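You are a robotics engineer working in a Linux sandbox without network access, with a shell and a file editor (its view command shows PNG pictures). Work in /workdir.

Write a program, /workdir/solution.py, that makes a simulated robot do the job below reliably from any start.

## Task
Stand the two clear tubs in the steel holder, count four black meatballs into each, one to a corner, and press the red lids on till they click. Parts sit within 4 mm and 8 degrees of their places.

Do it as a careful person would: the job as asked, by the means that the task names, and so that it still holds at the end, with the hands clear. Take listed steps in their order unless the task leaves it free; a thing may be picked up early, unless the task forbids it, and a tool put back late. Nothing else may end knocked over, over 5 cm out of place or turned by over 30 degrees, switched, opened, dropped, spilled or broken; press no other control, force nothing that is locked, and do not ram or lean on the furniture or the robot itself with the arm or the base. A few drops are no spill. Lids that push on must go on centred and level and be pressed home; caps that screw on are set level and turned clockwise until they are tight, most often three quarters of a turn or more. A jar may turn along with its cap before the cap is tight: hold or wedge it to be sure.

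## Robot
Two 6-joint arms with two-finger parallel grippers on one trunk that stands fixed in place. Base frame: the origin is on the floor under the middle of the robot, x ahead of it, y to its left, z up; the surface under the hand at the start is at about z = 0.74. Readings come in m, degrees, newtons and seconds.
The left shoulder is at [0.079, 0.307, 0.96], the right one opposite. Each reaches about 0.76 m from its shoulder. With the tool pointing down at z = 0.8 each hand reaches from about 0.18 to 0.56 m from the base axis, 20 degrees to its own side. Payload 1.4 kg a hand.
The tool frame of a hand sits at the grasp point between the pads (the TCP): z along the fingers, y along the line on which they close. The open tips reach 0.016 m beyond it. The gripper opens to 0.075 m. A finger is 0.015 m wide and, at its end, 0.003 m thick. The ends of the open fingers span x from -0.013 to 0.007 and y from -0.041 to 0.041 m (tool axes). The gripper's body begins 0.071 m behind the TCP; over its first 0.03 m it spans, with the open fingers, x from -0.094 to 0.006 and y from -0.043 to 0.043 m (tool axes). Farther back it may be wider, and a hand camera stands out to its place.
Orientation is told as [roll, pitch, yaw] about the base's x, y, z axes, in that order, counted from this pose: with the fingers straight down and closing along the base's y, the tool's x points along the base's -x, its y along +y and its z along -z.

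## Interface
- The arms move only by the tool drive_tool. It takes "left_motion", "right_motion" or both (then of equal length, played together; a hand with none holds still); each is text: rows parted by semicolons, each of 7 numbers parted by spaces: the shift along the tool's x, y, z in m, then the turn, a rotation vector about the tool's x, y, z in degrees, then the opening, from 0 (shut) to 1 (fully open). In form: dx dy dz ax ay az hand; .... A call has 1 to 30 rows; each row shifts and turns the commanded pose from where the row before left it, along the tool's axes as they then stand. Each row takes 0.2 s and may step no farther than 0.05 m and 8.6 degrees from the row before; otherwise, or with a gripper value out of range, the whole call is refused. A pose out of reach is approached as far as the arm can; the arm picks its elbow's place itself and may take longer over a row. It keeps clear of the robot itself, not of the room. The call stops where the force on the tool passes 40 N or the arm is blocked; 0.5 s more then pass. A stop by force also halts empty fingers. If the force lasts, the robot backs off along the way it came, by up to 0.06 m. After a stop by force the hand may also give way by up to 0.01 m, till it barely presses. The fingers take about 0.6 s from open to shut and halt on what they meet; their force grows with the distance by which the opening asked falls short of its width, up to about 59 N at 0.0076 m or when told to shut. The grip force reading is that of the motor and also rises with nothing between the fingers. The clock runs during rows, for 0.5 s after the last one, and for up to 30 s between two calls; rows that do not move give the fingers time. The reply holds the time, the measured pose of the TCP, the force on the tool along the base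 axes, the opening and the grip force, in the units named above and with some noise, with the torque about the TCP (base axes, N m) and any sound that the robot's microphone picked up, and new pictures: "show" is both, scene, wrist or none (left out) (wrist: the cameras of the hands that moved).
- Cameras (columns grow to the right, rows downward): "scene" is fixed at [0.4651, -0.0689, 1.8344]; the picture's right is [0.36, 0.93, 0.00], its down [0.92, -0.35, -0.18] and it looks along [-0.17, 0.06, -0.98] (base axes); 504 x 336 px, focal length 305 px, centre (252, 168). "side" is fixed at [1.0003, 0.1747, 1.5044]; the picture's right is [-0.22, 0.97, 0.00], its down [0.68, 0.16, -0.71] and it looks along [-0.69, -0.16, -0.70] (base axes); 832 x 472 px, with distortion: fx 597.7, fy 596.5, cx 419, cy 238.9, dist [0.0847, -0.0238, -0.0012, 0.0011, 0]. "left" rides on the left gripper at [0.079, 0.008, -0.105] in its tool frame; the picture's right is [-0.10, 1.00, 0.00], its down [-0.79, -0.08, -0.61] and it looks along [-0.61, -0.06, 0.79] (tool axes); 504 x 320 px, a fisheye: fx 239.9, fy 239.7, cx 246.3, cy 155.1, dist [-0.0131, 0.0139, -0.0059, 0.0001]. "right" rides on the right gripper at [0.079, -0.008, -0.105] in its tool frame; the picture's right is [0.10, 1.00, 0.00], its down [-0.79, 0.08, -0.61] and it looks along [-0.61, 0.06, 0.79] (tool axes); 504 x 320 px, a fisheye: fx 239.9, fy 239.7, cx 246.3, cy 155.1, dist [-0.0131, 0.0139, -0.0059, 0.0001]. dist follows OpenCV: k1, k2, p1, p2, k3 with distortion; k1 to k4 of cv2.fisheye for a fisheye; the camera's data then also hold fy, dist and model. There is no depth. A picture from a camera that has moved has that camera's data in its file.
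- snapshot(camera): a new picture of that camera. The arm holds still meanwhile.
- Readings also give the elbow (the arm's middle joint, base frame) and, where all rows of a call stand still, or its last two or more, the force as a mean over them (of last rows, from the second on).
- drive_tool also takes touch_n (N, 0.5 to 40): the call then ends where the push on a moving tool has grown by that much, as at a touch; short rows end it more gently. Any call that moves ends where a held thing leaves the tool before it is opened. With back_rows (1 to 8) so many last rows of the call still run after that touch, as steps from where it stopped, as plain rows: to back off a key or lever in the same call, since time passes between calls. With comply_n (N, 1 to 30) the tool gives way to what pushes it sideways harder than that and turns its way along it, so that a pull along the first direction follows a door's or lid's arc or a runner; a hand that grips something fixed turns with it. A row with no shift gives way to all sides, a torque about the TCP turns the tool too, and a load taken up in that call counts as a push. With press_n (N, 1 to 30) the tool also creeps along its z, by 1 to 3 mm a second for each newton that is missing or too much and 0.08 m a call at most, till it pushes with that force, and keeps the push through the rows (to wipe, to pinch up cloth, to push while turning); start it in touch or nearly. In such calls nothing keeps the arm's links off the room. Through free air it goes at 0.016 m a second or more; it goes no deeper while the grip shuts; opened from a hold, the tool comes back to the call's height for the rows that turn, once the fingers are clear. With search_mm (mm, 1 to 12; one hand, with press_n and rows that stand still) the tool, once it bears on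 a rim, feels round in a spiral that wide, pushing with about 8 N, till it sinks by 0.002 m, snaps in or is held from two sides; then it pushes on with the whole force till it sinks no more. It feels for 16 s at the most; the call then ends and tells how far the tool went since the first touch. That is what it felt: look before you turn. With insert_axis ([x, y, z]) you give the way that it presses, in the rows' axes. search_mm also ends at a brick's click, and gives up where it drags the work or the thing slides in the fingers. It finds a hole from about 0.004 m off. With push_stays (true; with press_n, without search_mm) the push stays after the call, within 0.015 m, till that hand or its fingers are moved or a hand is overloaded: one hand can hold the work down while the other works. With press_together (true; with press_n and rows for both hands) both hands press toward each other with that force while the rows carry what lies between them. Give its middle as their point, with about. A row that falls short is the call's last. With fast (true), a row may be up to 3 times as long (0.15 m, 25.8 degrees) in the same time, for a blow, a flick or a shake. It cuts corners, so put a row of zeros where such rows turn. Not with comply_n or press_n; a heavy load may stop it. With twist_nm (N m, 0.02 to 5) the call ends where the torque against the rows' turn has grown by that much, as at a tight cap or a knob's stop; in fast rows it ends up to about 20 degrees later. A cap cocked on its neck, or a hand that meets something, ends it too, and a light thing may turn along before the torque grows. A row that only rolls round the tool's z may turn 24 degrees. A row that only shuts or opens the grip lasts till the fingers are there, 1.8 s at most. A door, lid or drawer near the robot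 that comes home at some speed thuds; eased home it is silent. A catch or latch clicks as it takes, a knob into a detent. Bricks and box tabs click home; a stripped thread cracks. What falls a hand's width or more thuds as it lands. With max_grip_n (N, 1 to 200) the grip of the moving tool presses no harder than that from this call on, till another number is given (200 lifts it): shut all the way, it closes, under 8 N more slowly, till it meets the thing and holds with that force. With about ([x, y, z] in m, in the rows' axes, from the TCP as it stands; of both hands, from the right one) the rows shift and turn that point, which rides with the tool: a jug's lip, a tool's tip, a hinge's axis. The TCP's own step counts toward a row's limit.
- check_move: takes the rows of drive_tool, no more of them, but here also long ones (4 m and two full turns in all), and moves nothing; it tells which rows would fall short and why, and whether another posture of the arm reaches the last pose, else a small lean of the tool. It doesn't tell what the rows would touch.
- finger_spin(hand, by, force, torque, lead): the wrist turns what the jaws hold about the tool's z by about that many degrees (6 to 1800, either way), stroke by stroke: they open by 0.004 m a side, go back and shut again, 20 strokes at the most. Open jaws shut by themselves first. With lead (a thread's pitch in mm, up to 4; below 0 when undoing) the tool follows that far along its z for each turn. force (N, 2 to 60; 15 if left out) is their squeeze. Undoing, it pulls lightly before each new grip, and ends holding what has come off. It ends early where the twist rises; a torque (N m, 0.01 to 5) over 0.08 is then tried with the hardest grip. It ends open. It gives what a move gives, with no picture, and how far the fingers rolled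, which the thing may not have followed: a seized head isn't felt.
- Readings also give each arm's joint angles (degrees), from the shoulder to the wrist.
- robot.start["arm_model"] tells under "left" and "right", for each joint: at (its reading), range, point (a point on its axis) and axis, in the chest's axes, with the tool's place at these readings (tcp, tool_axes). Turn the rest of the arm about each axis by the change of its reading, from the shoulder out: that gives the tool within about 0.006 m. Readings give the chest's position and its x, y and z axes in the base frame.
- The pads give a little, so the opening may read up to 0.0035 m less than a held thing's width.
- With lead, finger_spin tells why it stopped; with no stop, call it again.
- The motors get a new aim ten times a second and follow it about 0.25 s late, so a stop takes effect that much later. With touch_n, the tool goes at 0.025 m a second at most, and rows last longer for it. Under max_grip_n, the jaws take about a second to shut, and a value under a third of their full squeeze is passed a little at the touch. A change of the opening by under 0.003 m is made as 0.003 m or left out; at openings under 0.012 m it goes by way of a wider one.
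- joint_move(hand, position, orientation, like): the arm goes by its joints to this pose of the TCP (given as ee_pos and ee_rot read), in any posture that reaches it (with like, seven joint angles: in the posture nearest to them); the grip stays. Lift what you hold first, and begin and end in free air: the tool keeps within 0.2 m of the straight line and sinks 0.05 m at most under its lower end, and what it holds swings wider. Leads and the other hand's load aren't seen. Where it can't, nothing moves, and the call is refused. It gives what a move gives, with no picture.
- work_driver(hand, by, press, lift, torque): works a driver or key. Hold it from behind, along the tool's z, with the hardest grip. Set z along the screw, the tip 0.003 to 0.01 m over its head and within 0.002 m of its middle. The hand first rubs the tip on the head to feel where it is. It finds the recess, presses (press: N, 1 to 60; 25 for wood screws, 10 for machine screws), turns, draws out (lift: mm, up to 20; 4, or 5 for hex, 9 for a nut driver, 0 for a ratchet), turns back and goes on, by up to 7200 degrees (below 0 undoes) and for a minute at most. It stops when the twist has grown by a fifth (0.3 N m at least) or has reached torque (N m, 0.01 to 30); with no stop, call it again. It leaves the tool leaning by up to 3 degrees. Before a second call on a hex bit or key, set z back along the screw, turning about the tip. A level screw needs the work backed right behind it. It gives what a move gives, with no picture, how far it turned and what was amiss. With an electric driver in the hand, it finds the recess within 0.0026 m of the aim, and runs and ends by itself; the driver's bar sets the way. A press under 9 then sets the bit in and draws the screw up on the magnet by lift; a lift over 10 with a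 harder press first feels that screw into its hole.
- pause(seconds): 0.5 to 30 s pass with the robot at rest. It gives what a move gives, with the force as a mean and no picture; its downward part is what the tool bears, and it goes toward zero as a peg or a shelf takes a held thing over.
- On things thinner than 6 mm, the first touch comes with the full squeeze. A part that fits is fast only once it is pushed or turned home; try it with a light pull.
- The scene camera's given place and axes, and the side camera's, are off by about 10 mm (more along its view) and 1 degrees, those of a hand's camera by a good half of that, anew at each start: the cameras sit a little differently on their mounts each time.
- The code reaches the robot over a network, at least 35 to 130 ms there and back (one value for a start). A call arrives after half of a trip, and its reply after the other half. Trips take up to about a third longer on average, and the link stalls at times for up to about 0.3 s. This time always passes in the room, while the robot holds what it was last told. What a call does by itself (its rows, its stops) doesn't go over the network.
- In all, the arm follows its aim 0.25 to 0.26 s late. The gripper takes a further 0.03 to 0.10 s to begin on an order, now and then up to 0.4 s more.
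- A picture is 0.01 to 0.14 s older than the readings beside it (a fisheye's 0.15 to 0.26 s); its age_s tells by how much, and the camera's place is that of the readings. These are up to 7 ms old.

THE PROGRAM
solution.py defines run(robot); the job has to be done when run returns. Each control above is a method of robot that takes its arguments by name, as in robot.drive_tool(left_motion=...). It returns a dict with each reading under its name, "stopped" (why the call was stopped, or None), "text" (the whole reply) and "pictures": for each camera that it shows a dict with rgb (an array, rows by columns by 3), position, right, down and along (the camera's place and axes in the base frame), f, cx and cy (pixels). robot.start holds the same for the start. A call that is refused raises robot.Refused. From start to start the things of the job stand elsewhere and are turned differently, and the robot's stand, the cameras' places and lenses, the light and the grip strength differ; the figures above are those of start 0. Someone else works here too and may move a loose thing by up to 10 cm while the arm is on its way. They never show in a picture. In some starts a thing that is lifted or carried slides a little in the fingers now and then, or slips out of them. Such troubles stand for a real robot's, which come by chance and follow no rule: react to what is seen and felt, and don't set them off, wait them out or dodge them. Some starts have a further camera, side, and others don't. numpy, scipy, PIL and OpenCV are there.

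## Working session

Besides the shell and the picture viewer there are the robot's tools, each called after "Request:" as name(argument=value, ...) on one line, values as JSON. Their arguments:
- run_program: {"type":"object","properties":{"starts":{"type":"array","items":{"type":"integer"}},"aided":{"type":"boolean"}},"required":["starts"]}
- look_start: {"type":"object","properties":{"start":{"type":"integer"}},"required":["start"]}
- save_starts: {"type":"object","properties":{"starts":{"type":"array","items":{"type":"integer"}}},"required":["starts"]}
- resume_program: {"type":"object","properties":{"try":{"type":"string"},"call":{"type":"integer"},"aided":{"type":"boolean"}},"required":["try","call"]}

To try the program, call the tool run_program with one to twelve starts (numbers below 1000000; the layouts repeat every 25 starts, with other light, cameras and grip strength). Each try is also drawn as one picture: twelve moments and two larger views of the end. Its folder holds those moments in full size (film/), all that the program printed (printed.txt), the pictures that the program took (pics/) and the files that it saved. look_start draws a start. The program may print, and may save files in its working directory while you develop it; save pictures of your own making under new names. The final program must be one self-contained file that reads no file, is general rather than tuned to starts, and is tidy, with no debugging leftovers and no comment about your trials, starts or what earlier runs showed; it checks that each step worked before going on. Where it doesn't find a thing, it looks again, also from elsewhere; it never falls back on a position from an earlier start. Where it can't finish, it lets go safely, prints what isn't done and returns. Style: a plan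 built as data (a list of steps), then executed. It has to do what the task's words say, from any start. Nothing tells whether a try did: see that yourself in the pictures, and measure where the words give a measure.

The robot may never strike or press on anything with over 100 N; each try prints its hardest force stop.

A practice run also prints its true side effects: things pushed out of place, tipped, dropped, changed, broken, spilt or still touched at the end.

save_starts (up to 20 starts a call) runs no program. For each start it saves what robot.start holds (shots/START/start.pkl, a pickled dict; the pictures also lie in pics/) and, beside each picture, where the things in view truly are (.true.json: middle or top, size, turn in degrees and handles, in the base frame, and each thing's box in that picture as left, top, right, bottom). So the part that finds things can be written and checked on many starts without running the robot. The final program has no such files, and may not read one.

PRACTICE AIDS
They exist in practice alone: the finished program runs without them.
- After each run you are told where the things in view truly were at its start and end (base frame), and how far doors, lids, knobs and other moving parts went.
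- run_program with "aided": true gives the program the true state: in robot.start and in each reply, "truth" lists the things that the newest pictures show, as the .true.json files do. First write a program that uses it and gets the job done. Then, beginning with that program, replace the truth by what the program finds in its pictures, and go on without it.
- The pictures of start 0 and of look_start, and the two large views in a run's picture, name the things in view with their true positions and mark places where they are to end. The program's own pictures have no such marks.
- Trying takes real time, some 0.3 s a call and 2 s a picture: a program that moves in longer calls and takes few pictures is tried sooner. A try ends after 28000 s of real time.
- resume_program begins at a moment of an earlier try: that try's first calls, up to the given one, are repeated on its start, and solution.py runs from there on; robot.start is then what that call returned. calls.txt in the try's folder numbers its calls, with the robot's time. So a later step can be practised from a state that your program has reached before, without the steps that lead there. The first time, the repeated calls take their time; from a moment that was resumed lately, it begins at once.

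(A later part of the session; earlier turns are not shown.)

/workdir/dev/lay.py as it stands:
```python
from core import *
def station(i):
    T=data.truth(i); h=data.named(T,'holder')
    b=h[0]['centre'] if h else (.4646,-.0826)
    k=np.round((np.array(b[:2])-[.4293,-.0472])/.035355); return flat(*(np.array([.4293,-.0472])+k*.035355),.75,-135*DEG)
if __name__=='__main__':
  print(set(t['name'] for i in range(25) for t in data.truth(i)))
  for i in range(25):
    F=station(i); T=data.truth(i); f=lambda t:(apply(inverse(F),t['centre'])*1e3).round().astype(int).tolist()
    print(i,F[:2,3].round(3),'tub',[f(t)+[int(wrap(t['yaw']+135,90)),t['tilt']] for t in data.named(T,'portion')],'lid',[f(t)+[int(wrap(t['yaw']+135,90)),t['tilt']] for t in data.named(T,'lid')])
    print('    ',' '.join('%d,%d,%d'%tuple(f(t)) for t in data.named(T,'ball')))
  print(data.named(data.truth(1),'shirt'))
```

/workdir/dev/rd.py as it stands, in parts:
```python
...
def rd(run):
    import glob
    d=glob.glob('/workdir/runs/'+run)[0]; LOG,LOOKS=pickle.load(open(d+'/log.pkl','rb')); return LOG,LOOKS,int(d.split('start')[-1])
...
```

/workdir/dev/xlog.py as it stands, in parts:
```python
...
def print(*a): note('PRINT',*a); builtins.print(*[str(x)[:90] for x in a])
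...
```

```bash
cd /workdir; sed -n 330,640p src/90_job.py; sed -n 466,545p runs/026_start712/notes.txt
```

```text
        self.sight(arm, thing, 0.03)
        self.trim(arm, goal(handling.clear), CLOSELY)
        self.expect(arm, goal(handling.clear), 3 * CLOSELY)
        self.glide(arm, goal(), 0.05)
        if arm.miss(goal())[2] < -0.007:
            self.glide(arm, goal(handling.clear))
            raise Setback(f"the fingers came down on the {kind}")
        self.trim(arm, goal(), LOOSELY, 3)
        arm.set_fingers(0, handling.force, show="wrist")
        if abs(arm.opening - handling.width) > 0.005:
            arm.set_fingers(grasp.opening)
            self.glide(arm, goal(HOVER))
            self.bench.vain.append((kind, thing.pose))
            raise Setback(f"the fingers missed the {kind}")
        self.bench.loose.remove(thing)
        arm.held, arm.hold = thing, inverse(arm.pose) @ thing.pose
        arm.hold[1, 3] -= apply(arm.hold, handling.height * UP)[1]
        self.look(arm, just_gripped=True)
        self.glide(arm, goal(0.035))
        return arm

    # ---- setting things down

    def bring(self, arm, goal, within):
        """Brings the load to the tool pose that goal() gives for the present hold, by turns looking and correcting."""
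        self.travel_to(arm, raised(goal(), 0.02))
        if not self.look(arm).placed:
            raise self.mishap("the holder is not where it was seen")
        self.glide(arm, goal(), 0.06, show=True)
        for left in range(4, -1, -1):
            self.look(arm)
            near = np.abs(arm.miss(goal()) / within).max() < 2.5
            if self.trim(arm, goal(), within, 6):
                if near:
                    return
            elif left:
                self.rise(arm, 0.008)
                self.glide(arm, goal(), 0.04, show=True)
        self.expect(arm, goal(), 2 * within)

    def pick_pose(self, arm, goals, opening, extra=0.0, wanted=0.008):
        """Which of these tool poses suits best to set the load down from; puts the load back if none will do."""
        costs, links = pose_costs(self.bench, arm, goals, opening, wanted=wanted, rise=0.025)
        costs += extra + way_costs(arm.links(), links)
        if not costs.min() < 120:
            self.put_back(arm)
            raise Setback("the place is out of reach with this grip")
        return costs.argmin()

    def hook(self, arm, target):
        """Sets the tub or lid in hand on the target, corner first; returns the tool pose as a function of the stage."""
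        stages, opening = HOOKING[arm.held.kind], HANDLING[arm.held.kind].openings[0]
        options = list(itertools.product(quarters(target), square(0, 0, 1, 1, 0)))
        first, last = (np.array([hooked(target, *option, stage) for option in options]) @ inverse(arm.hold)
                       for stage in (stages[0], stages[-1]))
        option = options[self.pick_pose(arm, first, opening, pose_costs(self.bench, arm, last, opening)[0])]

        def goal(stage=stages[0]):
            return hooked(target, *option, stage) @ inverse(arm.hold)

        self.bring(arm, goal, FOR_HOOKING)
        arm.clicked = False
        for stage in stages[1:]:
            self.glide(arm, goal(stage), 0.02, free=False, show=stage is stages[-1])
        return goal

    def rise(self, arm, height):
        self.glide(arm, raised(arm.pose, height), 0.06)

    def let_go(self, arm, opening, height=0.03):
        thing, arm.held = arm.held, None
        thing.pose = arm.pose @ arm.hold
        arm.set_fingers(opening)
        self.rise(arm, height)
        return thing

    def put_back(self, arm, home=None):
        """Sets the load down on a free spot, as near as may be to the point home or to where it was taken from."""
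        home = arm.held.pose[:3, 3] if home is None else home
        spots, opening = free_spots(self.bench, arm.held), HANDLING[arm.held.kind].openings[-1]
        goals = spots @ inverse(arm.hold)
        costs, links = pose_costs(self.bench, arm, raised(goals, 0.005), opening, load=load_spheres(arm), rise=0.035)
        costs += way_costs(arm.links(), links) + 25 * np.linalg.norm(spots[:, :3, 3] - home, axis=1)
        if not np.isfinite(costs.min()):
            raise Setback(f"there is no place to put the {arm.held.kind} down")
        spot = spots[costs.argmin()]
        self.travel_to(arm, raised(spot @ inverse(arm.hold), 0.03))
        self.look(arm)
        self.glide(arm, spot @ inverse(arm.hold), 0.04, free=False)
        arm.relax()
        self.bench.loose.append(self.let_go(arm, opening))

    def inspect(self, arm, pocket, corner=None):
        """Looks into a pocket: whether a tub stands there and which corners hold a ball. What is amiss gets more looks."""
        views, poses, seen = [], [], set()
        for _ in range(3):
            view = self.peer(arm, self.bench.middle(pocket), avoid=poses, steep=bool(pocket.tub))
            poses.append(arm.pose)
            views += [view] * view.placed
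            if view.placed and not pocket.tub and len(views) > 1:
                self.bench.see_tub(views, pocket)
            if view.placed and pocket.tub:
                seen |= self.bench.see_balls(view, pocket)
                if seen >= {*pocket.balls, corner} - {None}:
                    return
        if len(views) < 2:
            raise self.mishap("the holder is not where it was seen")
        if set(pocket.balls) - seen:
            pocket.balls = {place: pocket.balls[place] for place in seen}
            pocket.tub = pocket.tub if seen else None
            raise self.mishap("a ball has gone from its corner")

    def measure(self, pocket):
        """Looks into a tub from as straight above as either hand can."""
        costs = [self.viewpoint(arm, self.bench.middle(pocket), steep=True)[0] + 2 * (arm is not self.active) for arm in self.arms]
        self.take_turn(self.arms[np.argmin(costs)])
        self.inspect(self.active, pocket)
        pocket.measured = True

    def seat(self, pocket):
        seat = self.bench.seat(pocket)
        arm = self.fetch("tub", seat)
        self.hook(arm, seat)
        self.look(arm)
        if (arm.pose @ arm.hold)[2, 3] > seat[2, 3] + 0.005:
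            self.rise(arm, 0.02)
            self.put_back(arm)
            raise Setback("the tub caught on the holder")
        arm.relax()
        self.let_go(arm, FULL_OPENING)
        self.inspect(arm, pocket)
        if not pocket.tub:
            raise self.mishap("the tub does not stand in the holder")

    def fill(self, pocket, corner):
        """Drops a ball into the corner. One that could only be taken with a far leaning hand is first laid down nearer."""
        target = pose(None, pocket.cell(corner))
        arm = self.fetch("ball", target)
        if lean_of(arm.pose) > STEEP_LEAN:
            self.put_back(arm, arm.shoulder() + 0.42 * unit(target[:3, 3] - arm.shoulder()))
            arm = self.fetch("ball", target)
        opening = arm.opening + 0.008

        def goals():
            return drop_poses(arm, pocket.cell(0.98 * np.array(corner)), pocket.rim()[2, 3], opening, arm.hold[:3, 3])

        tipped = np.arccos(np.clip((goals() @ arm.hold)[:, 2, 2], -1, 1))
        best = self.pick_pose(arm, goals(), opening, tipping_cost(tipped), 0.004)
        self.bring(arm, lambda: goals()[best], FOR_DROPPING)
        self.let_go(arm, opening, 0.015)
        self.inspect(arm, pocket, corner)
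        if corner not in pocket.balls:
            raise self.mishap("the ball does not lie in its corner")

    def spread(self, pocket):
        """Moves a ball that lies too far in out to its corner: the shut fingertips dip into the tub's middle and open."""
        if not pocket.measured:
            self.measure(pocket)
        if not pocket.astray():
            return
        corner = pocket.astray()[0]
        goals = spread_poses(pocket, corner)
        costs = np.array([pose_costs(self.bench, arm, goals, 0, wanted=0.0035, rise=0.025)[0] + 4 * (arm is not self.active)
                          for arm in self.arms])
        if not costs.min() < 60:
            raise Setback("there is no room for the fingertips")
        which, best = np.unravel_index(costs.argmin(), costs.shape)
        arm = self.arms[which]
        self.take_turn(arm)
        arm.set_fingers(0, 15)
        self.bring(arm, lambda: goals[best], FOR_SPREADING)
        outward = max(pocket.offset(corner).mean() - 0.0006, -0.001) + 0.0004 * min(pocket.pushes[corner], 4)
        widest = spread_opening(arm, arm.pose, pocket.cell(corner + outward * np.sign(corner)))
        for opening in (*np.arange(widest, 0.0033, -0.0033)[2::-1], 0):
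            arm.set_fingers(opening, 15)
        pocket.pushes[corner] += 1
        pocket.measured = False
        self.rise(arm, 0.03)
        self.measure(pocket)
        if pocket.astray():
            raise Setback("a ball lies off its place")

    def recheck(self, pocket):
        self.measure(pocket)
        pocket.checked = True

    def close(self, pocket):
        arm = self.fetch("lid", pocket.rim())
        goal, stopped = self.hook(arm, pocket.rim()), None
        for force in PRESS_FORCES:
            if not arm.clicked and not stopped:
                stopped = arm.push(goal((-0.002, 0, -0.005)), -force * UP)
        if not arm.clicked:
            arm.press(HARDEST_PRESS)
        arm.relax()
        self.check(arm, None)
        if not arm.clicked:
            self.rise(arm, 0.025)
            if len(arm.shunned) % 2:
                self.put_back(arm)
                pocket.checked = False
            raise Setback("the lid did not click")
        pocket.lid = arm.held
        self.let_go(arm, HANDLING["lid"].openings[0])

    # ---- the plan

    def find_bench(self):
        """Parks both arms and finds the station with the fixed cameras or, failing that, from high up with a hand's."""
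        for arm in self.arms:
            arm.sync()
            self.park(arm)
        self.fixed_views()
        for (arm, side), (x, y) in itertools.product(zip(self.arms, (-1, 1)), ((0.34, 0.2), (0.42, 0.1), (0.34, 0.05))):
            if not self.bench:
                if self.active not in (None, arm):
                    self.park(self.active)
                self.active = arm
                self.travel_to(arm, pose(turn([0, -15 * DEG, 0]) @ TOOL_DOWN, (x, side * y, 0.98)))
                self.find_station(arm.view())
        if not self.bench:
            raise Setback("the holder is not found")
        self.survey()

    def is_done(self, step):
        if not self.bench or step.pocket is None:
            return bool(self.bench)
        pocket = self.bench.pockets[step.pocket]
        return {"seat": pocket.tub, "fill": step.corner in pocket.balls, "recheck": pocket.checked, "close": pocket.lid,
                "spread": (pocket.measured or pocket.lid) and not pocket.astray()}[step.action]

    def is_due(self, step):
        """Whether the step is not done though what it builds on is."""
        if not self.bench or step.pocket is None:
            return not self.bench and step.pocket is None
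        pocket = self.bench.pockets[step.pocket]
        ready = step.action == "seat" or pocket.tub and not pocket.lid and step.balls in (None, len(pocket.balls))
        return ready and not self.is_done(step)

    def attempt(self, step):
        if step is not self.step:
            self.step, self.strokes = step, 0
            for arm in self.arms:
                arm.shunned = []
        try:
            if self.in_doubt and self.bench:
                self.take_bearings()
            if self.is_due(step):
                arguments = [] if step.pocket is None else [self.bench.pockets[step.pocket]]
                getattr(self, step.action)(*arguments, *[step.corner] * bool(step.corner))
        except (Setback, self.robot.Refused) as setback:
            print(f"{step.text}: {setback}")
            if self.active:
                self.active.shunned.append(self.active.links())

    def withdraw(self):
        """Puts down whatever is still held and takes the hands clear."""
        for _ in range(3):
            try:
                for arm in self.arms:
                    if arm.held:
                        self.take_turn(arm)
                        self.put_back(arm)
                return self.take_turn(None)
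            except (Setback, self.robot.Refused) as setback:
                print(f"withdraw: {setback}")


# A step: what it is called, the worker's method, how often it is tried, its pocket, the corner that it fills
# and how many balls the tub must hold by then.
Step = namedtuple("Step", "text action attempts pocket corner balls", defaults=(None, None, None))


def filling(k):
    """The steps that fill tub k, diagonal by diagonal."""
    steps = []
    for n, corner in enumerate(CORNERS, 1):
        steps += [Step(f"put ball {n} into tub {k + 1}", "fill", 10, k, corner)]
        steps += [Step(f"see that {n} balls sit in the corners of tub {k + 1}", "spread", 7, k, balls=n)] * (n % 2 == 0)
    return steps


def closing(k):
    return [Step(f"count the balls in tub {k + 1} once more", "recheck", 8, k, balls=len(CORNERS)),
            Step(f"press the lid onto tub {k + 1}", "close", 10, k, balls=len(CORNERS))]


PLAN = [Step("find the things", "find_bench", 5),
        *(Step(f"stand tub {k + 1} in the holder", "seat", 10, k) for k in (0, 1)),
        *filling(0), *filling(1), *closing(0), *closing(1)]


def execute(worker, plan):
    """Always takes up the first step that is due, so that what has come undone is done again."""
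    left = {step: step.attempts for step in plan}
    while step := next((step for step in plan if left[step] and worker.is_due(step)), None):
        left[step] -= 1
        worker.attempt(step)
    worker.withdraw()
    for step in plan:
        if not worker.is_done(step):
            print("not done:", step.text)


def run(robot):
    execute(Worker(robot), PLAN)
[230] ===== count the balls in tub 2 once more cpu 101
[230]   route z [ 94. 119. 119.  89.] ends [20.6 31.8] least 21 mid 99 soft 126
[231]   travel 1 [32, 40, 88] [ 0.1 -0.2 -0.2 -0.1 -0.1 -0.2]
[231] look r 0.82/145 local [ 0.8 -0.1  0.3  0.1 -0.1  0.1] 
[231] inspect True err [ 0.7 -0.2 -0.6] yaw 0.0 tilt 0.0/0 [[-16.3, 16.1], [16.6, -16.6], [-15.7, -17.1], [14.9, 16.3]] [[-16, -18, 15], [14, 15, 13], [-16, 16, 15], [15, -17, 15]]
[231] ===== press the lid onto tub 2 cpu 102
[231] grasp right lid [163, -82, 0] cost 3.3 open 42 lean 19 yaw -90
[231]   route z [ 88. 113.  83.] ends [30.5 20.5] least 20 mid 40 soft 183
[232]   travel 1 [159, -81, 83] [ 0.4 -0.   0.1  0.1  0.3  0.1]
[232] look r 0.80/73 local [ 0.4 -0.3 -0.1 -0.2 -0.  -0.4] 
[232]   shown ['lid 1.92 err [0.7 0.  1.8] yaw -0.3 tilt 0.2/0']
[232] grasp right lid [163, -82, 2] cost 2.5 open 42 lean 20 yaw -90
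[233]   glide [ 0.3  0.5  0.1  0.  -0.3 -0.2] F [ 0.9  0.5 -0.1]
[233] look r 0.82/69 local [ 0.6 -0.3 -0.5 -0.1  0.  -0.3] 
[233]   shown ['lid 1.92 err [ 0.6 -0.3  1.6] yaw -0.5 tilt 0.2/0']
[236]    >> None ["right hand out of reach, approached as far as the arm can: row 24 (row 24: the arm would meet the robot's body; short by 0.005 m and 2.0 degrees)"]
[236]   trim 3 False [-4.8  0.1 -0.  -3.5  0.9 40.7]
[236] PRINT press the lid onto tub 2: the right hand does not get to its place
[236] ===== press the lid onto tub 2 cpu 104
[236] grasp right lid [163, -83, 1] cost 3.1 open 42 lean 19 yaw -90
[236]   route z [48. 85.] ends [-21.9  20.3] least -22 mid 99 soft 227
[238]   travel 2 [159, -82, 86] [-0.4  1.1 -0.6  0.8 -0.5  0.9]
[239] look r 0.79/72 local [-0.4 -0.4 -0.3 -0.2 -0.1 -0.5] 
[239]   shown ['lid 1.92 err [ 1.  -0.4  1.7] yaw -0.2 tilt 0.2/0']
[239] grasp right lid [163, -83, 1] cost 2.5 open 42 lean 20 yaw -90
[240]   glide [-0.  -0.  -1.5 -0.1 -0.1 -0.1] F [0.8 0.3 0.3]
[240] look r 0.80/71 local [ 0.6 -0.2 -0.4 -0.1  0.  -0.3] 
[240]   shown ['lid 1.87 err [ 0.7 -0.4  1.8] yaw -0.5 tilt 0.2/0']
[243]    >> None ["right hand out of reach, approached as far as the arm can: row 24 (row 24: the arm would meet the robot's body; short by 0.003 m and 1.0 degrees)"]
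[243]   trim 3 False [-8.2 -3.2  1.  -4.4  1.8 40.9]
[243] PRINT press the lid onto tub 2: the right hand does not get to its place
[243] ===== press the lid onto tub 2 cpu 105
[243] grasp right lid [163, -83, 1] cost 3.1 open 42 lean 20 yaw -90
[243]   route z [47. 85.] ends [-21.3  20.2] least -21 mid 99 soft 227
[245]   travel 2 [161, -83, 86] [-0.2  1.1 -0.8  0.7  0.2  0.8]
[246] look r 0.80/72 local [-0.8 -0.4 -0.  -0.2 -0.1 -0.3] 
[246]   shown ['lid 1.92 err [ 1.6 -0.3  1.9] yaw -0.2 tilt 0.2/0']
[246] grasp right lid [164, -83, 2] cost 2.5 open 42 lean 19 yaw -90
[247]   glide [-0.1  0.6 -0.9 -0.2 -0.2  0.1] F [ 0.4 -0.6  1.3]
[247] look r 0.80/71 local [ 0.6 -0.1 -0.4 -0.1  0.  -0.3] 
[247]   shown ['lid 1.92 err [ 0.7 -0.5  1.6] yaw -0.4 tilt 0.1/0']
[250]    >> None ["right hand out of reach, approached as far as the arm can: row 23 (row 23: the arm would meet the robot's body; short by 0.007 m and 2.0 degrees)"]
[250]   trim 3 False [-5.6 -3.9 -0.5 -4.   1.9 39.4]
[250] PRINT press the lid onto tub 2: the right hand does not get to its place
[250] ===== press the lid onto tub 2 cpu 107
[250] grasp right lid [163, -83, 1] cost 3.1 open 42 lean 20 yaw -90
[250]   route z [48. 85.] ends [-21.5  20.2] least -22 mid 99 soft 227
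[252]   travel 2 [156, -81, 89] [-0.5  1.3  0.1  0.3 -0.9  0.9]
[253] look r 0.78/76 local [ 0.1 -0.5  0.2 -0.2 -0.1 -0.3] 
[253]   shown ['lid 1.92 err [ 0.7 -0.3  1.8] yaw -0.3 tilt 0.2/0']
[253] grasp right lid [163, -83, 1] cost 2.5 open 42 lean 20 yaw -90
[254]   glide [-2.5  0.6 -1.2 -0.2  0.2  0.1] F [1.6 0.3 0.2]
[254] look r 0.81/70 local [ 0.5 -0.2 -0.4 -0.  -0.  -0.3] 
[254]   shown ['lid 1.92 err [ 0.7 -0.6  1.8] yaw -0.4 tilt 0.2/0']
[256]   trim 2 True [-0.9 -0.1  0.2  0.  -0.2 -0.2]
[257]   glide [-0.5  0.3  1.2 -0.1 -0.   0.2] F [ 0.1 -0.1  0.2]
[257]   trim 0 True [-0.5  0.3  1.2 -0.1 -0.   0.2]
[258]   fingers 0.0 -> 20.9 29.6N
[258] look r 0.76/72 local [ 0.6  0.1 -0.6 -0.1 -0.1 -0.2] held err [ 0.3 -1.2  0.8] yaw -0.4 tilt 0.3/0 in [-7.5 -0.  26. ]
[259]   glide [-3.4 -0.3  1.7  0.1  0.7 -0.2] F [-1.1  1.1 -0.1]
[259]   route z [ 63. 126. 101.] ends [ 7.4 27. ] least 6 mid 24 soft 196
[260]   travel 1 [44, 3, 99] [-0.2 -0.1 -0.2 -0.  -0.2 -0.5]
[260] look r 0.81/80 local [ 0.1 -0.2  0.7  0.   0.1  0.1] held err [ 0.9 -0.8  2.2] yaw 0.3 tilt 8.3/9 in [-7.5 -0.  26. ]
[261]   glide [-0.6  0.3  0.3 -0.   0.2 -0.3] F [-0.6  0.   0.1]
[261] look r 0.84/87 local [-0.3 -0.3  0.5 -0.   0.1  0.2] held err [ 0.5 -0.4  1.2] yaw -0.2 tilt 8.1/8 in [-7.5 -0.  26. ]
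[261]   trim 0 True [-0.5  0.8  0.2  0.   0.2 -0.5]
[262]   glide [ 0.6 -0.   0.9 -0.1  0.2  0.2] F [-0.8  0.4  1. ]
[263]   glide [ 4.9  4.1  0.7  0.4 -0.8 -0.4] F [-5.8 -0.4 -0.7]
[264]   glide [ 5.8  5.5 -2.7  1.2 -1.4 -0.2] F [-1.4 -2.2  1.3]
[264] hooked [ 1.6  2.  -2.3]
[265]   push [ -0.  -0. -12.] miss [ 0.6  0.9  1.9  0.4 -0.9 -0.5] F [-0.4 -1.3 13.4]
[266]    >> None ['heard: snap']
[266]   push [ -0.  -0. -22.] miss [ 0.7  0.9  3.9  0.1 -0.7 -0.4] F [-0.7 -0.4 24.9]
[268]   fingers 42.0 -> 41.8 0.0N
[269]   glide [-2.4  1.5  1.4  0.3  0.5 -0. ] F [ 0.9 -0.4 -0.9]
[269]   route z [ 92. 273.] ends [ 17.9 157.3] least 18 mid 65 soft 219
[270]   travel 1 [358, 186, 274] [ 0.3  0.2 -0.1  0.6  0.1  0.5]
```

```bash
cd /workdir; grep -nE "^ *(23[2-9]|24[0-3])\b" runs/026_start712/calls.txt | cut -c1-400; cat dev/rd.py; cat dev/xlog.py
```

```text
232:232 612.2 s drive_tool
233:233 615.1 s drive_tool
234:234 622.1 s drive_tool
235:235 625.5 s drive_tool
236:236 630.9 s drive_tool
237:237 634.8 s drive_tool
238:238 635.6 s joint_move
239:239 636.4 s drive_tool
240:240 639.3 s drive_tool
241:241 646.2 s drive_tool
242:242 649.5 s drive_tool
243:243 655.0 s drive_tool
from core import *
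from lay import station
def rd(run):
    import glob
    d=glob.glob('/workdir/runs/'+run)[0]; LOG,LOOKS=pickle.load(open(d+'/log.pkl','rb')); return LOG,LOOKS,int(d.split('start')[-1])
def view_of(LOG,K):
    v=View(LOG[K['call']][2]['pictures'][K['hand']]); v.pose,v.doubt,v.placed=K['pose'],K['doubt'],K['placed']; v.free=gripper_mask(v,K['mount'],K['opening']); return v
def bench_of(K,i):
    B=Bench(station(i%25)); B.holder=K['holder']; B.loose=[Thing(*t) for t in K['things']]; return B


import pickle, traceback, time, builtins
LOG=[]; LOOKS=[]; OUT=open('notes.txt','w')
U=np.array([1e3,1e3,1e3,57.3,57.3,57.3])
np.set_printoptions(precision=1,suppress=True,linewidth=250)
def note(*a): builtins.print('[%d]'%(len(LOG)-1),*a,file=OUT,flush=True)
def print(*a): note('PRINT',*a); builtins.print(*[str(x)[:90] for x in a])
NAMES={'tub':'portion','lid':'lid','ball':'ball'}
class Rec:
    def __init__(s,r): s.seen={}; s._r=r; s.start=r.start; s.Refused=r.Refused; s.truth=[]; s.F=None; LOG.append(('start',{},r.start)); s.see(r.start)
    def see(s,r):
        if r.get('truth'):
            s.watch(r['truth'])
            s.truth=r['truth']; h=[t for t in s.truth if 'holder' in t['name']]
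            if h and s.F is None:
                k=np.round((np.array(h[0]['centre'][:2])-[.4293,-.0472])/.035355); s.F=flat(*(np.array([.4293,-.0472])+k*.035355),.75,-135*DEG)
    def watch(s,T):
        old=s.seen
        for t in T:
            if 'holder' in t['name'] or 'shirt' in t['name'] or 'board' in t['name']:
                o=old.get(t['name']); c=np.array(t['centre'])
                if o is None or np.abs(o-c).max()>.0025:
                    old[t['name']]=c
                    if o is not None: note('MOVED',t['name'],(c-o)*1e3,t.get('yaw'))
    def local(s): return [(t['name'],apply(inverse(s.F),t['centre']),t.get('yaw',0)+135,t.get('tilt',0)) for t in s.truth] if s.F is not None else []
    def err(s,kind,where):
        c=apply(where,[0,0,{'tub':.0168,'lid':.0123,'ball':0}[kind]]); T=[t for t in s.local() if NAMES[kind] in t[0]]
        if not T: return ''
        t=min(T,key=lambda t:np.linalg.norm(t[1]-c))
        return 'err %s'%((c-t[1])*1e3)+('' if kind=='ball' else ' yaw %.1f tilt %.1f/%d'%(wrap(yaw_of(where)/DEG-t[2],90),tilt_of(where)/DEG,t[3]))
    def __getattr__(s,n):
        def f(**k):
            r=getattr(s._r,n)(**k); LOG.append((n,k,r)); s.see(r)
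            extra=[l for l in r.get('text','').split('\n') if l and not l.startswith(('left_','right_','clock','chest','stops so far','left joints','right joints','taken'))]
            if extra or r.get('stopped'): note('   >>',r.get('stopped'),extra)
            return r
        return f
def after(cls,name,fn):
    old=getattr(cls,name)
    def new(self,*a,**k):
        n=len(LOG); out=old(self,*a,**k); fn(self,out,len(LOG)-n,*a,**k); return out
    setattr(cls,name,new)
def before(cls,name,fn):
    old=getattr(cls,name)
    def new(self,*a,**k): fn(self,*a,**k); return old(self,*a,**k)
    setattr(cls,name,new)
def mm(p): return (np.asarray(p)[:3,3]*1e3).round().astype(int).tolist()
R=None; LAST={}
def _look(w,view,n,arm,*a,**k):
    f=LAST.get('fit')
    note('look',arm.hand[0],'%.2f/%d'%(f.support,f.count) if f else 'UNPLACED','local',six_of(inverse(arm.pose)@inverse(arm.local)@arm.pose)*U,('held '+R.err(arm.held.kind,arm.pose@arm.hold)+' in %s'%(six_of(arm.hold)[:3]*1e3)) if arm.held else '')
    LOOKS.append(dict(call=len(LOG)-1,hand=arm.hand,pose=view.pose,doubt=view.doubt,placed=view.placed,mount=arm.mount,opening=arm.opening,held=arm.held and arm.held.kind,hold=arm.hold,truth=R.local(),holder=w.bench.holder,tool=arm.pose,tubs=[p.tub and p.tub.pose for p in w.bench.pockets],things=[(t.kind,t.pose,t.score) for t in w.bench.things()]))
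after(Worker,'look',_look)
after(Bench,'register',lambda b,out,n,view,tries:(LAST.update(fit=None) if tries==60 else note('  wide',out and '%.2f sc %.0f'%(out.support,out.score),'was',LAST.get('first')),LAST.update(first=out and '%.2f sc %.0f'%(out.support,out.score))))
after(Arm,'learn_place',lambda a,out,n,view,fit:LAST.update(fit=fit))
after(Bench,'refresh',lambda b,out,n,view,target,span,kinds:note('  shown',['%s %.2f %s'%(t.kind,t.score,R.err(t.kind,t.pose)) if t is target else '%s%s'%(t.kind,mm(t.pose)[:2]) for t in out]))
after(Bench,'take_stock',lambda b,out,n,*a:note('stock',['%s%s%.2f'%(t.kind,mm(t.pose)[:2],t.score) for t in b.loose]))
after(Worker,'trim',lambda w,out,n,arm,goal,*a:note('  trim',n,out,arm.miss(goal)*U))
after(Worker,'glide',lambda w,out,n,arm,goal,*a,**k:note('  glide',arm.miss(goal)*U,'F',arm.force))
after(Worker,'travel',lambda w,out,n,arm,end,**k:note('  travel',n,mm(arm.pose),(end-arm.links())/DEG))
def _grasp(w,g,n,things,arms,target):
    if g:
        t=g.thing.pose@g.hold; note('grasp',g.arm.hand,g.thing.kind,mm(g.thing.pose),'cost %.1f open %d lean %d yaw %d'%(g.cost,g.opening*1e3,np.arccos(-t[2,2])/DEG,np.arctan2(t[1,1],t[0,1])/DEG))
    else: note('no grasp',len(things))
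after(Worker,'best_grasp',_grasp)
after(Arm,'set_fingers',lambda a,out,n,opening,*x,**k:note('  fingers %.1f -> %.1f %.1fN'%(opening*1e3,a.opening*1e3,a.reply[a.hand+'_grasp_force'])))
after(Arm,'find_mount',lambda a,out,n:note('mount',out))
after(Arm,'push',lambda a,out,n,goal,force,*x:note('  push',force,'miss',a.miss(goal)*U,'F',a.force))
after(Worker,'inspect',lambda w,out,n,arm,p,*a:note('inspect',p.measured,p.tub and R.err('tub',p.tub.pose),[((v.pose[:2,3]-p.tub.pose[:2,3])*1e3).round(1).tolist() for v in p.balls.values()],p.tub and [((t[1]-p.tub.pose[:3,3])*1e3).round().astype(int).tolist() for t in R.local() if 'ball' in t[0] and np.linalg.norm(t[1][:2]-p.tub.pose[:2,3])<.045]))
before(Worker,'attempt',lambda w,step:note('=====',step.text,'cpu %d'%time.process_time()))
after(Worker,'hook',lambda w,out,n,arm,t:note('hooked',(inverse(t)@arm.pose@arm.hold)[:3,3]*1e3))
after(Bench,'see_tub',lambda b,out,n,views,p:note('see_tub',bool(p.tub),np.array([100*b.fit(v,'tub',b.seat(p),spread(.001,.0005,.5,1)).support for v in views])))
after(Arm,'press',lambda a,out,n,force:note('  press',force,out,'F',a.force))
def _tb(ball):
    T=[t for t in R.local() if 'ball' in t[0]]
    return (min(T,key=lambda t:np.linalg.norm(t[1]-ball.pose[:3,3]))[1]*1e3) if T else ''
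before(Worker,'roll',lambda w,arm,ball,way:note('ROLL',arm.hand,ball.pose[:3,3]*1e3,'way',way,'true',_tb(ball)))
after(Worker,'roll',lambda w,out,n,arm,ball,way:note('ROLLED',arm.local[:3,3]*1e3))
_run=run
def run(robot):
    global R
    R=Rec(robot)
    try: _run(R)
    except Exception: note(traceback.format_exc()); raise
    finally: pickle.dump((LOG,LOOKS),open('log.pkl','wb'))

_route=route
def route(bench,arm,end):
    p=_route(bench,arm,end); s=np.concatenate([np.linspace(a,b,20) for a,b in zip(p,p[1:])]); h,so=bench.gaps(*arm.spheres(s,arm.opening,load_spheres(arm)),arm.held); h=h.min(1)
    P=arm.tools(s)[:,:3,3]; far=np.minimum(np.linalg.norm(P-P[0],axis=1),np.linalg.norm(P-P[-1],axis=1))>.06
    note('  route z',(arm.tools(p)[:,2,3]*1e3).round(),'ends',h[[0,-1]]*1e3,'least %.0f mid %.0f soft %.0f'%(h.min()*1e3,h[far].min()*1e3 if far.any() else 99,so.min()*1e3)); return p
```

```bash
cd /workdir/dev; cat > /tmp/a.py <<'E'
import sys; sys.path.insert(0,'/workdir/dev')
from rd import *
np.set_printoptions(precision=1,suppress=True,linewidth=220)
LOG,LOOKS,i=rd('026_start712')
for c in range(231,241):
    n,k,r=LOG[c]
    rows=np.array([[float(v) for v in row.split()] for row in k['right_motion'].split(';')]) if n=='drive_tool' else None
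    print(c,n,None if rows is None else (len(rows),rows[:,:3].sum(0)*1e3,rows[:,3:6].sum(0)),np.array(r['right_joint angles']),np.array(r['right_ee_pos'])*1e3,r['right_ee_rot'],r['right_wrist_force'])
    if c in(234,): print(rows*[1e3,1e3,1e3,1,1,1,1])
print(LOG[0][2]['arm_model']['right'])
E
python /tmp/a.py
```

```text
231 drive_tool (15, array([-22.2, -86.2,   2.9]), array([  3. ,   8.7, -30.1])) [19.4 47.   0.  74.  69.1 83.8 33.1] [ 400.2 -135.7  838.2] [-0.5, 11.9, -14.2] [-0.4, 0.3, 0.1]
232 drive_tool (17, array([169.1,  40.3,  45.4]), array([ 13.9,   9. , -58.7])) [ 44.3  30.7   0.  108.3  62.8  89.8  -1.6] [ 225.4 -139.6  834.8] [0.8, 21.9, 46.0] [0.1, 0.6, 0.3]
233 drive_tool (8, array([-13. ,  -1.9,  32.7]), array([-0.6, -0.1, -0.4])) [ 44.4  35.2   0.  110.8  55.7  89.6  -2.3] [ 224.1 -140.2  799.3] [1.3, 21.7, 46.8] [-0.3, -1.0, -0.1]
234 drive_tool (30, array([-11.7,  -8.5, -20.3]), array([ 22.3,   7.1, -52.1])) [ 62.   34.7   0.  111.2  56.2 104.7 -36.4] [ 231.7 -120.8  809.7] [2.2, 26.2, 101.8] [0.0, 0.2, 0.2]
[[-0.  -1.4 -0.1  1.1  0.  -1.1  0.6]
 [-0.2 -0.5 -0.1  1.   0.1 -1.9  0.6]
 [ 4.5  0.3 -1.   0.7  1.2 -1.8  0.6]
 [-0.2 -0.  -0.2  0.8  0.1 -1.8  0.6]
 [-0.1 -0.  -0.2  0.7  0.1 -1.8  0.6]
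 [-0.3 -0.1 -0.3  0.8  0.1 -1.8  0.6]
 [-0.1 -0.  -0.3  0.7  0.1 -1.8  0.6]
 [-0.4 -0.1 -0.3  0.8  0.1 -1.8  0.6]
 [-0.2 -0.1 -0.4  0.7  0.2 -1.8  0.6]
 [-0.4 -0.1 -0.4  0.7  0.1 -1.8  0.6]
 [-0.3 -0.1 -0.5  0.7  0.2 -1.8  0.6]
 [-0.5 -0.1 -0.5  0.7  0.1 -1.8  0.6]
 [-0.4 -0.1 -0.6  0.7  0.2 -1.8  0.6]
 [-0.6 -0.2 -0.6  0.7  0.2 -1.7  0.6]
 [-0.5 -0.2 -0.6  0.7  0.2 -1.8  0.6]
 [-0.7 -0.2 -0.7  0.7  0.2 -1.7  0.6]
 [-0.5 -0.2 -0.7  0.7  0.2 -1.8  0.6]
 [-0.7 -0.3 -0.7  0.7  0.2 -1.7  0.6]
 [-0.6 -0.2 -0.8  0.7  0.3 -1.8  0.6]
 [-0.8 -0.3 -0.8  0.7  0.2 -1.7  0.6]
 [-0.7 -0.3 -0.9  0.7  0.3 -1.8  0.6]
 [-0.9 -0.4 -0.9  0.7  0.3 -1.7  0.6]
 [-0.7 -0.3 -1.   0.7  0.3 -1.7  0.6]
 [-0.9 -0.4 -1.   0.7  0.3 -1.7  0.6]
 [-0.8 -0.4 -1.   0.7  0.3 -1.7  0.6]
 [-1.  -0.5 -1.1  0.7  0.3 -1.7  0.6]
 [-0.8 -0.5 -1.1  0.7  0.3 -1.7  0.6]
 [-1.  -0.6 -1.1  0.7  0.3 -1.7  0.6]
 [-0.9 -0.5 -1.2  0.7  0.4 -1.7  0.6]
 [-1.1 -0.6 -1.2  0.7  0.3 -1.7  0.6]]
235 drive_tool (14, array([-14.4,  -8.8, -12.4]), array([  6.5,   2.5, -15.7])) [ 61.9  34.7   0.  111.2  56.2 104.8 -36.6] [ 232.2 -120.9  809.8] [2.2, 26.3, 102.0] [-0.4, 0.4, 0.0]
236 drive_tool (24, array([16.7, 22.9, 25.5]), array([ 0.1, -0.1, -7.6])) [ 60.2  32.    0.  118.4  51.1 102.9 -33.1] [ 219.2 -144.   799.6] [1.6, 24.8, 96.1] [0.1, 1.4, -0.5]
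237 drive_tool (13, array([ 10.1,  -4.8, -36.8]), array([-18. ,  -3.8,  46.4])) [ 44.4  29.1   0.  109.2  62.5  90.1  -2.8] [ 225.9 -140.7  838.6] [1.0, 20.8, 47.4] [-0.6, 0.0, -0.1]
238 joint_move None [ 44.5  29.1   0.  109.2  62.5  90.1  -2.8] [ 225.8 -140.7  838.7] [1.0, 20.7, 47.5] [0.6, 0.0, -1.3]
239 drive_tool (1, array([0., 0., 0.]), array([0., 0., 0.])) [ 44.5  29.1   0.  109.2  62.5  90.1  -2.8] [ 225.8 -140.7  838.7] [1.0, 20.7, 47.5] [0.3, 0.4, -0.5]
240 drive_tool (9, array([-14.2,   0.3,  36.6]), array([-0.7,  1.3,  0.8])) [ 44.3  35.2   0.  110.5  56.3  89.7  -2.3] [ 224.9 -140.4  800.9] [1.2, 21.9, 46.8] [-0.3, -0.8, 0.3]
{'at': [6.18, 17.04, 0.0, 88.2, 74.05, 88.91, 5.77], 'range': [[-148.0, 173.0], [-88.0, 118.0], [0.0, 0.0], [2.0, 175.0], [-88.0, 88.0], [2.0, 178.0], [-118.0, 118.0]], 'point': [[0.06, -0.3, -0.0409], [0.0799, -0.2978, 0.0], [0.0799, -0.2978, 0.0], [0.1568, -0.2895, 0.2524], [0.4075, -0.2623, 0.2459], [0.4477, -0.258, 0.1724], [0.4088, -0.2616, 0.1366]], 'axis': [[0.0, 0.0, 1.0], [-0.1077, 0.9942, 0.0], [0.0, 0.0, 0.0], [-0.1077, 0.9942, 0.0], [-0.1077, 0.9942, 0.0], [-0.9941, -0.1077, -0.0125], [0.0104, 0.0202, -0.9997]], 'slides': [False, False, False, False, False, False, False], 'tcp': [0.3661, -0.2592, 0.0052], 'tool_axes': [[-0.9999, -0.0072, -0.0105], [-0.0074, 0.9998, 0.0202], [0.0104, 0.0202, -0.9997]]}
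```

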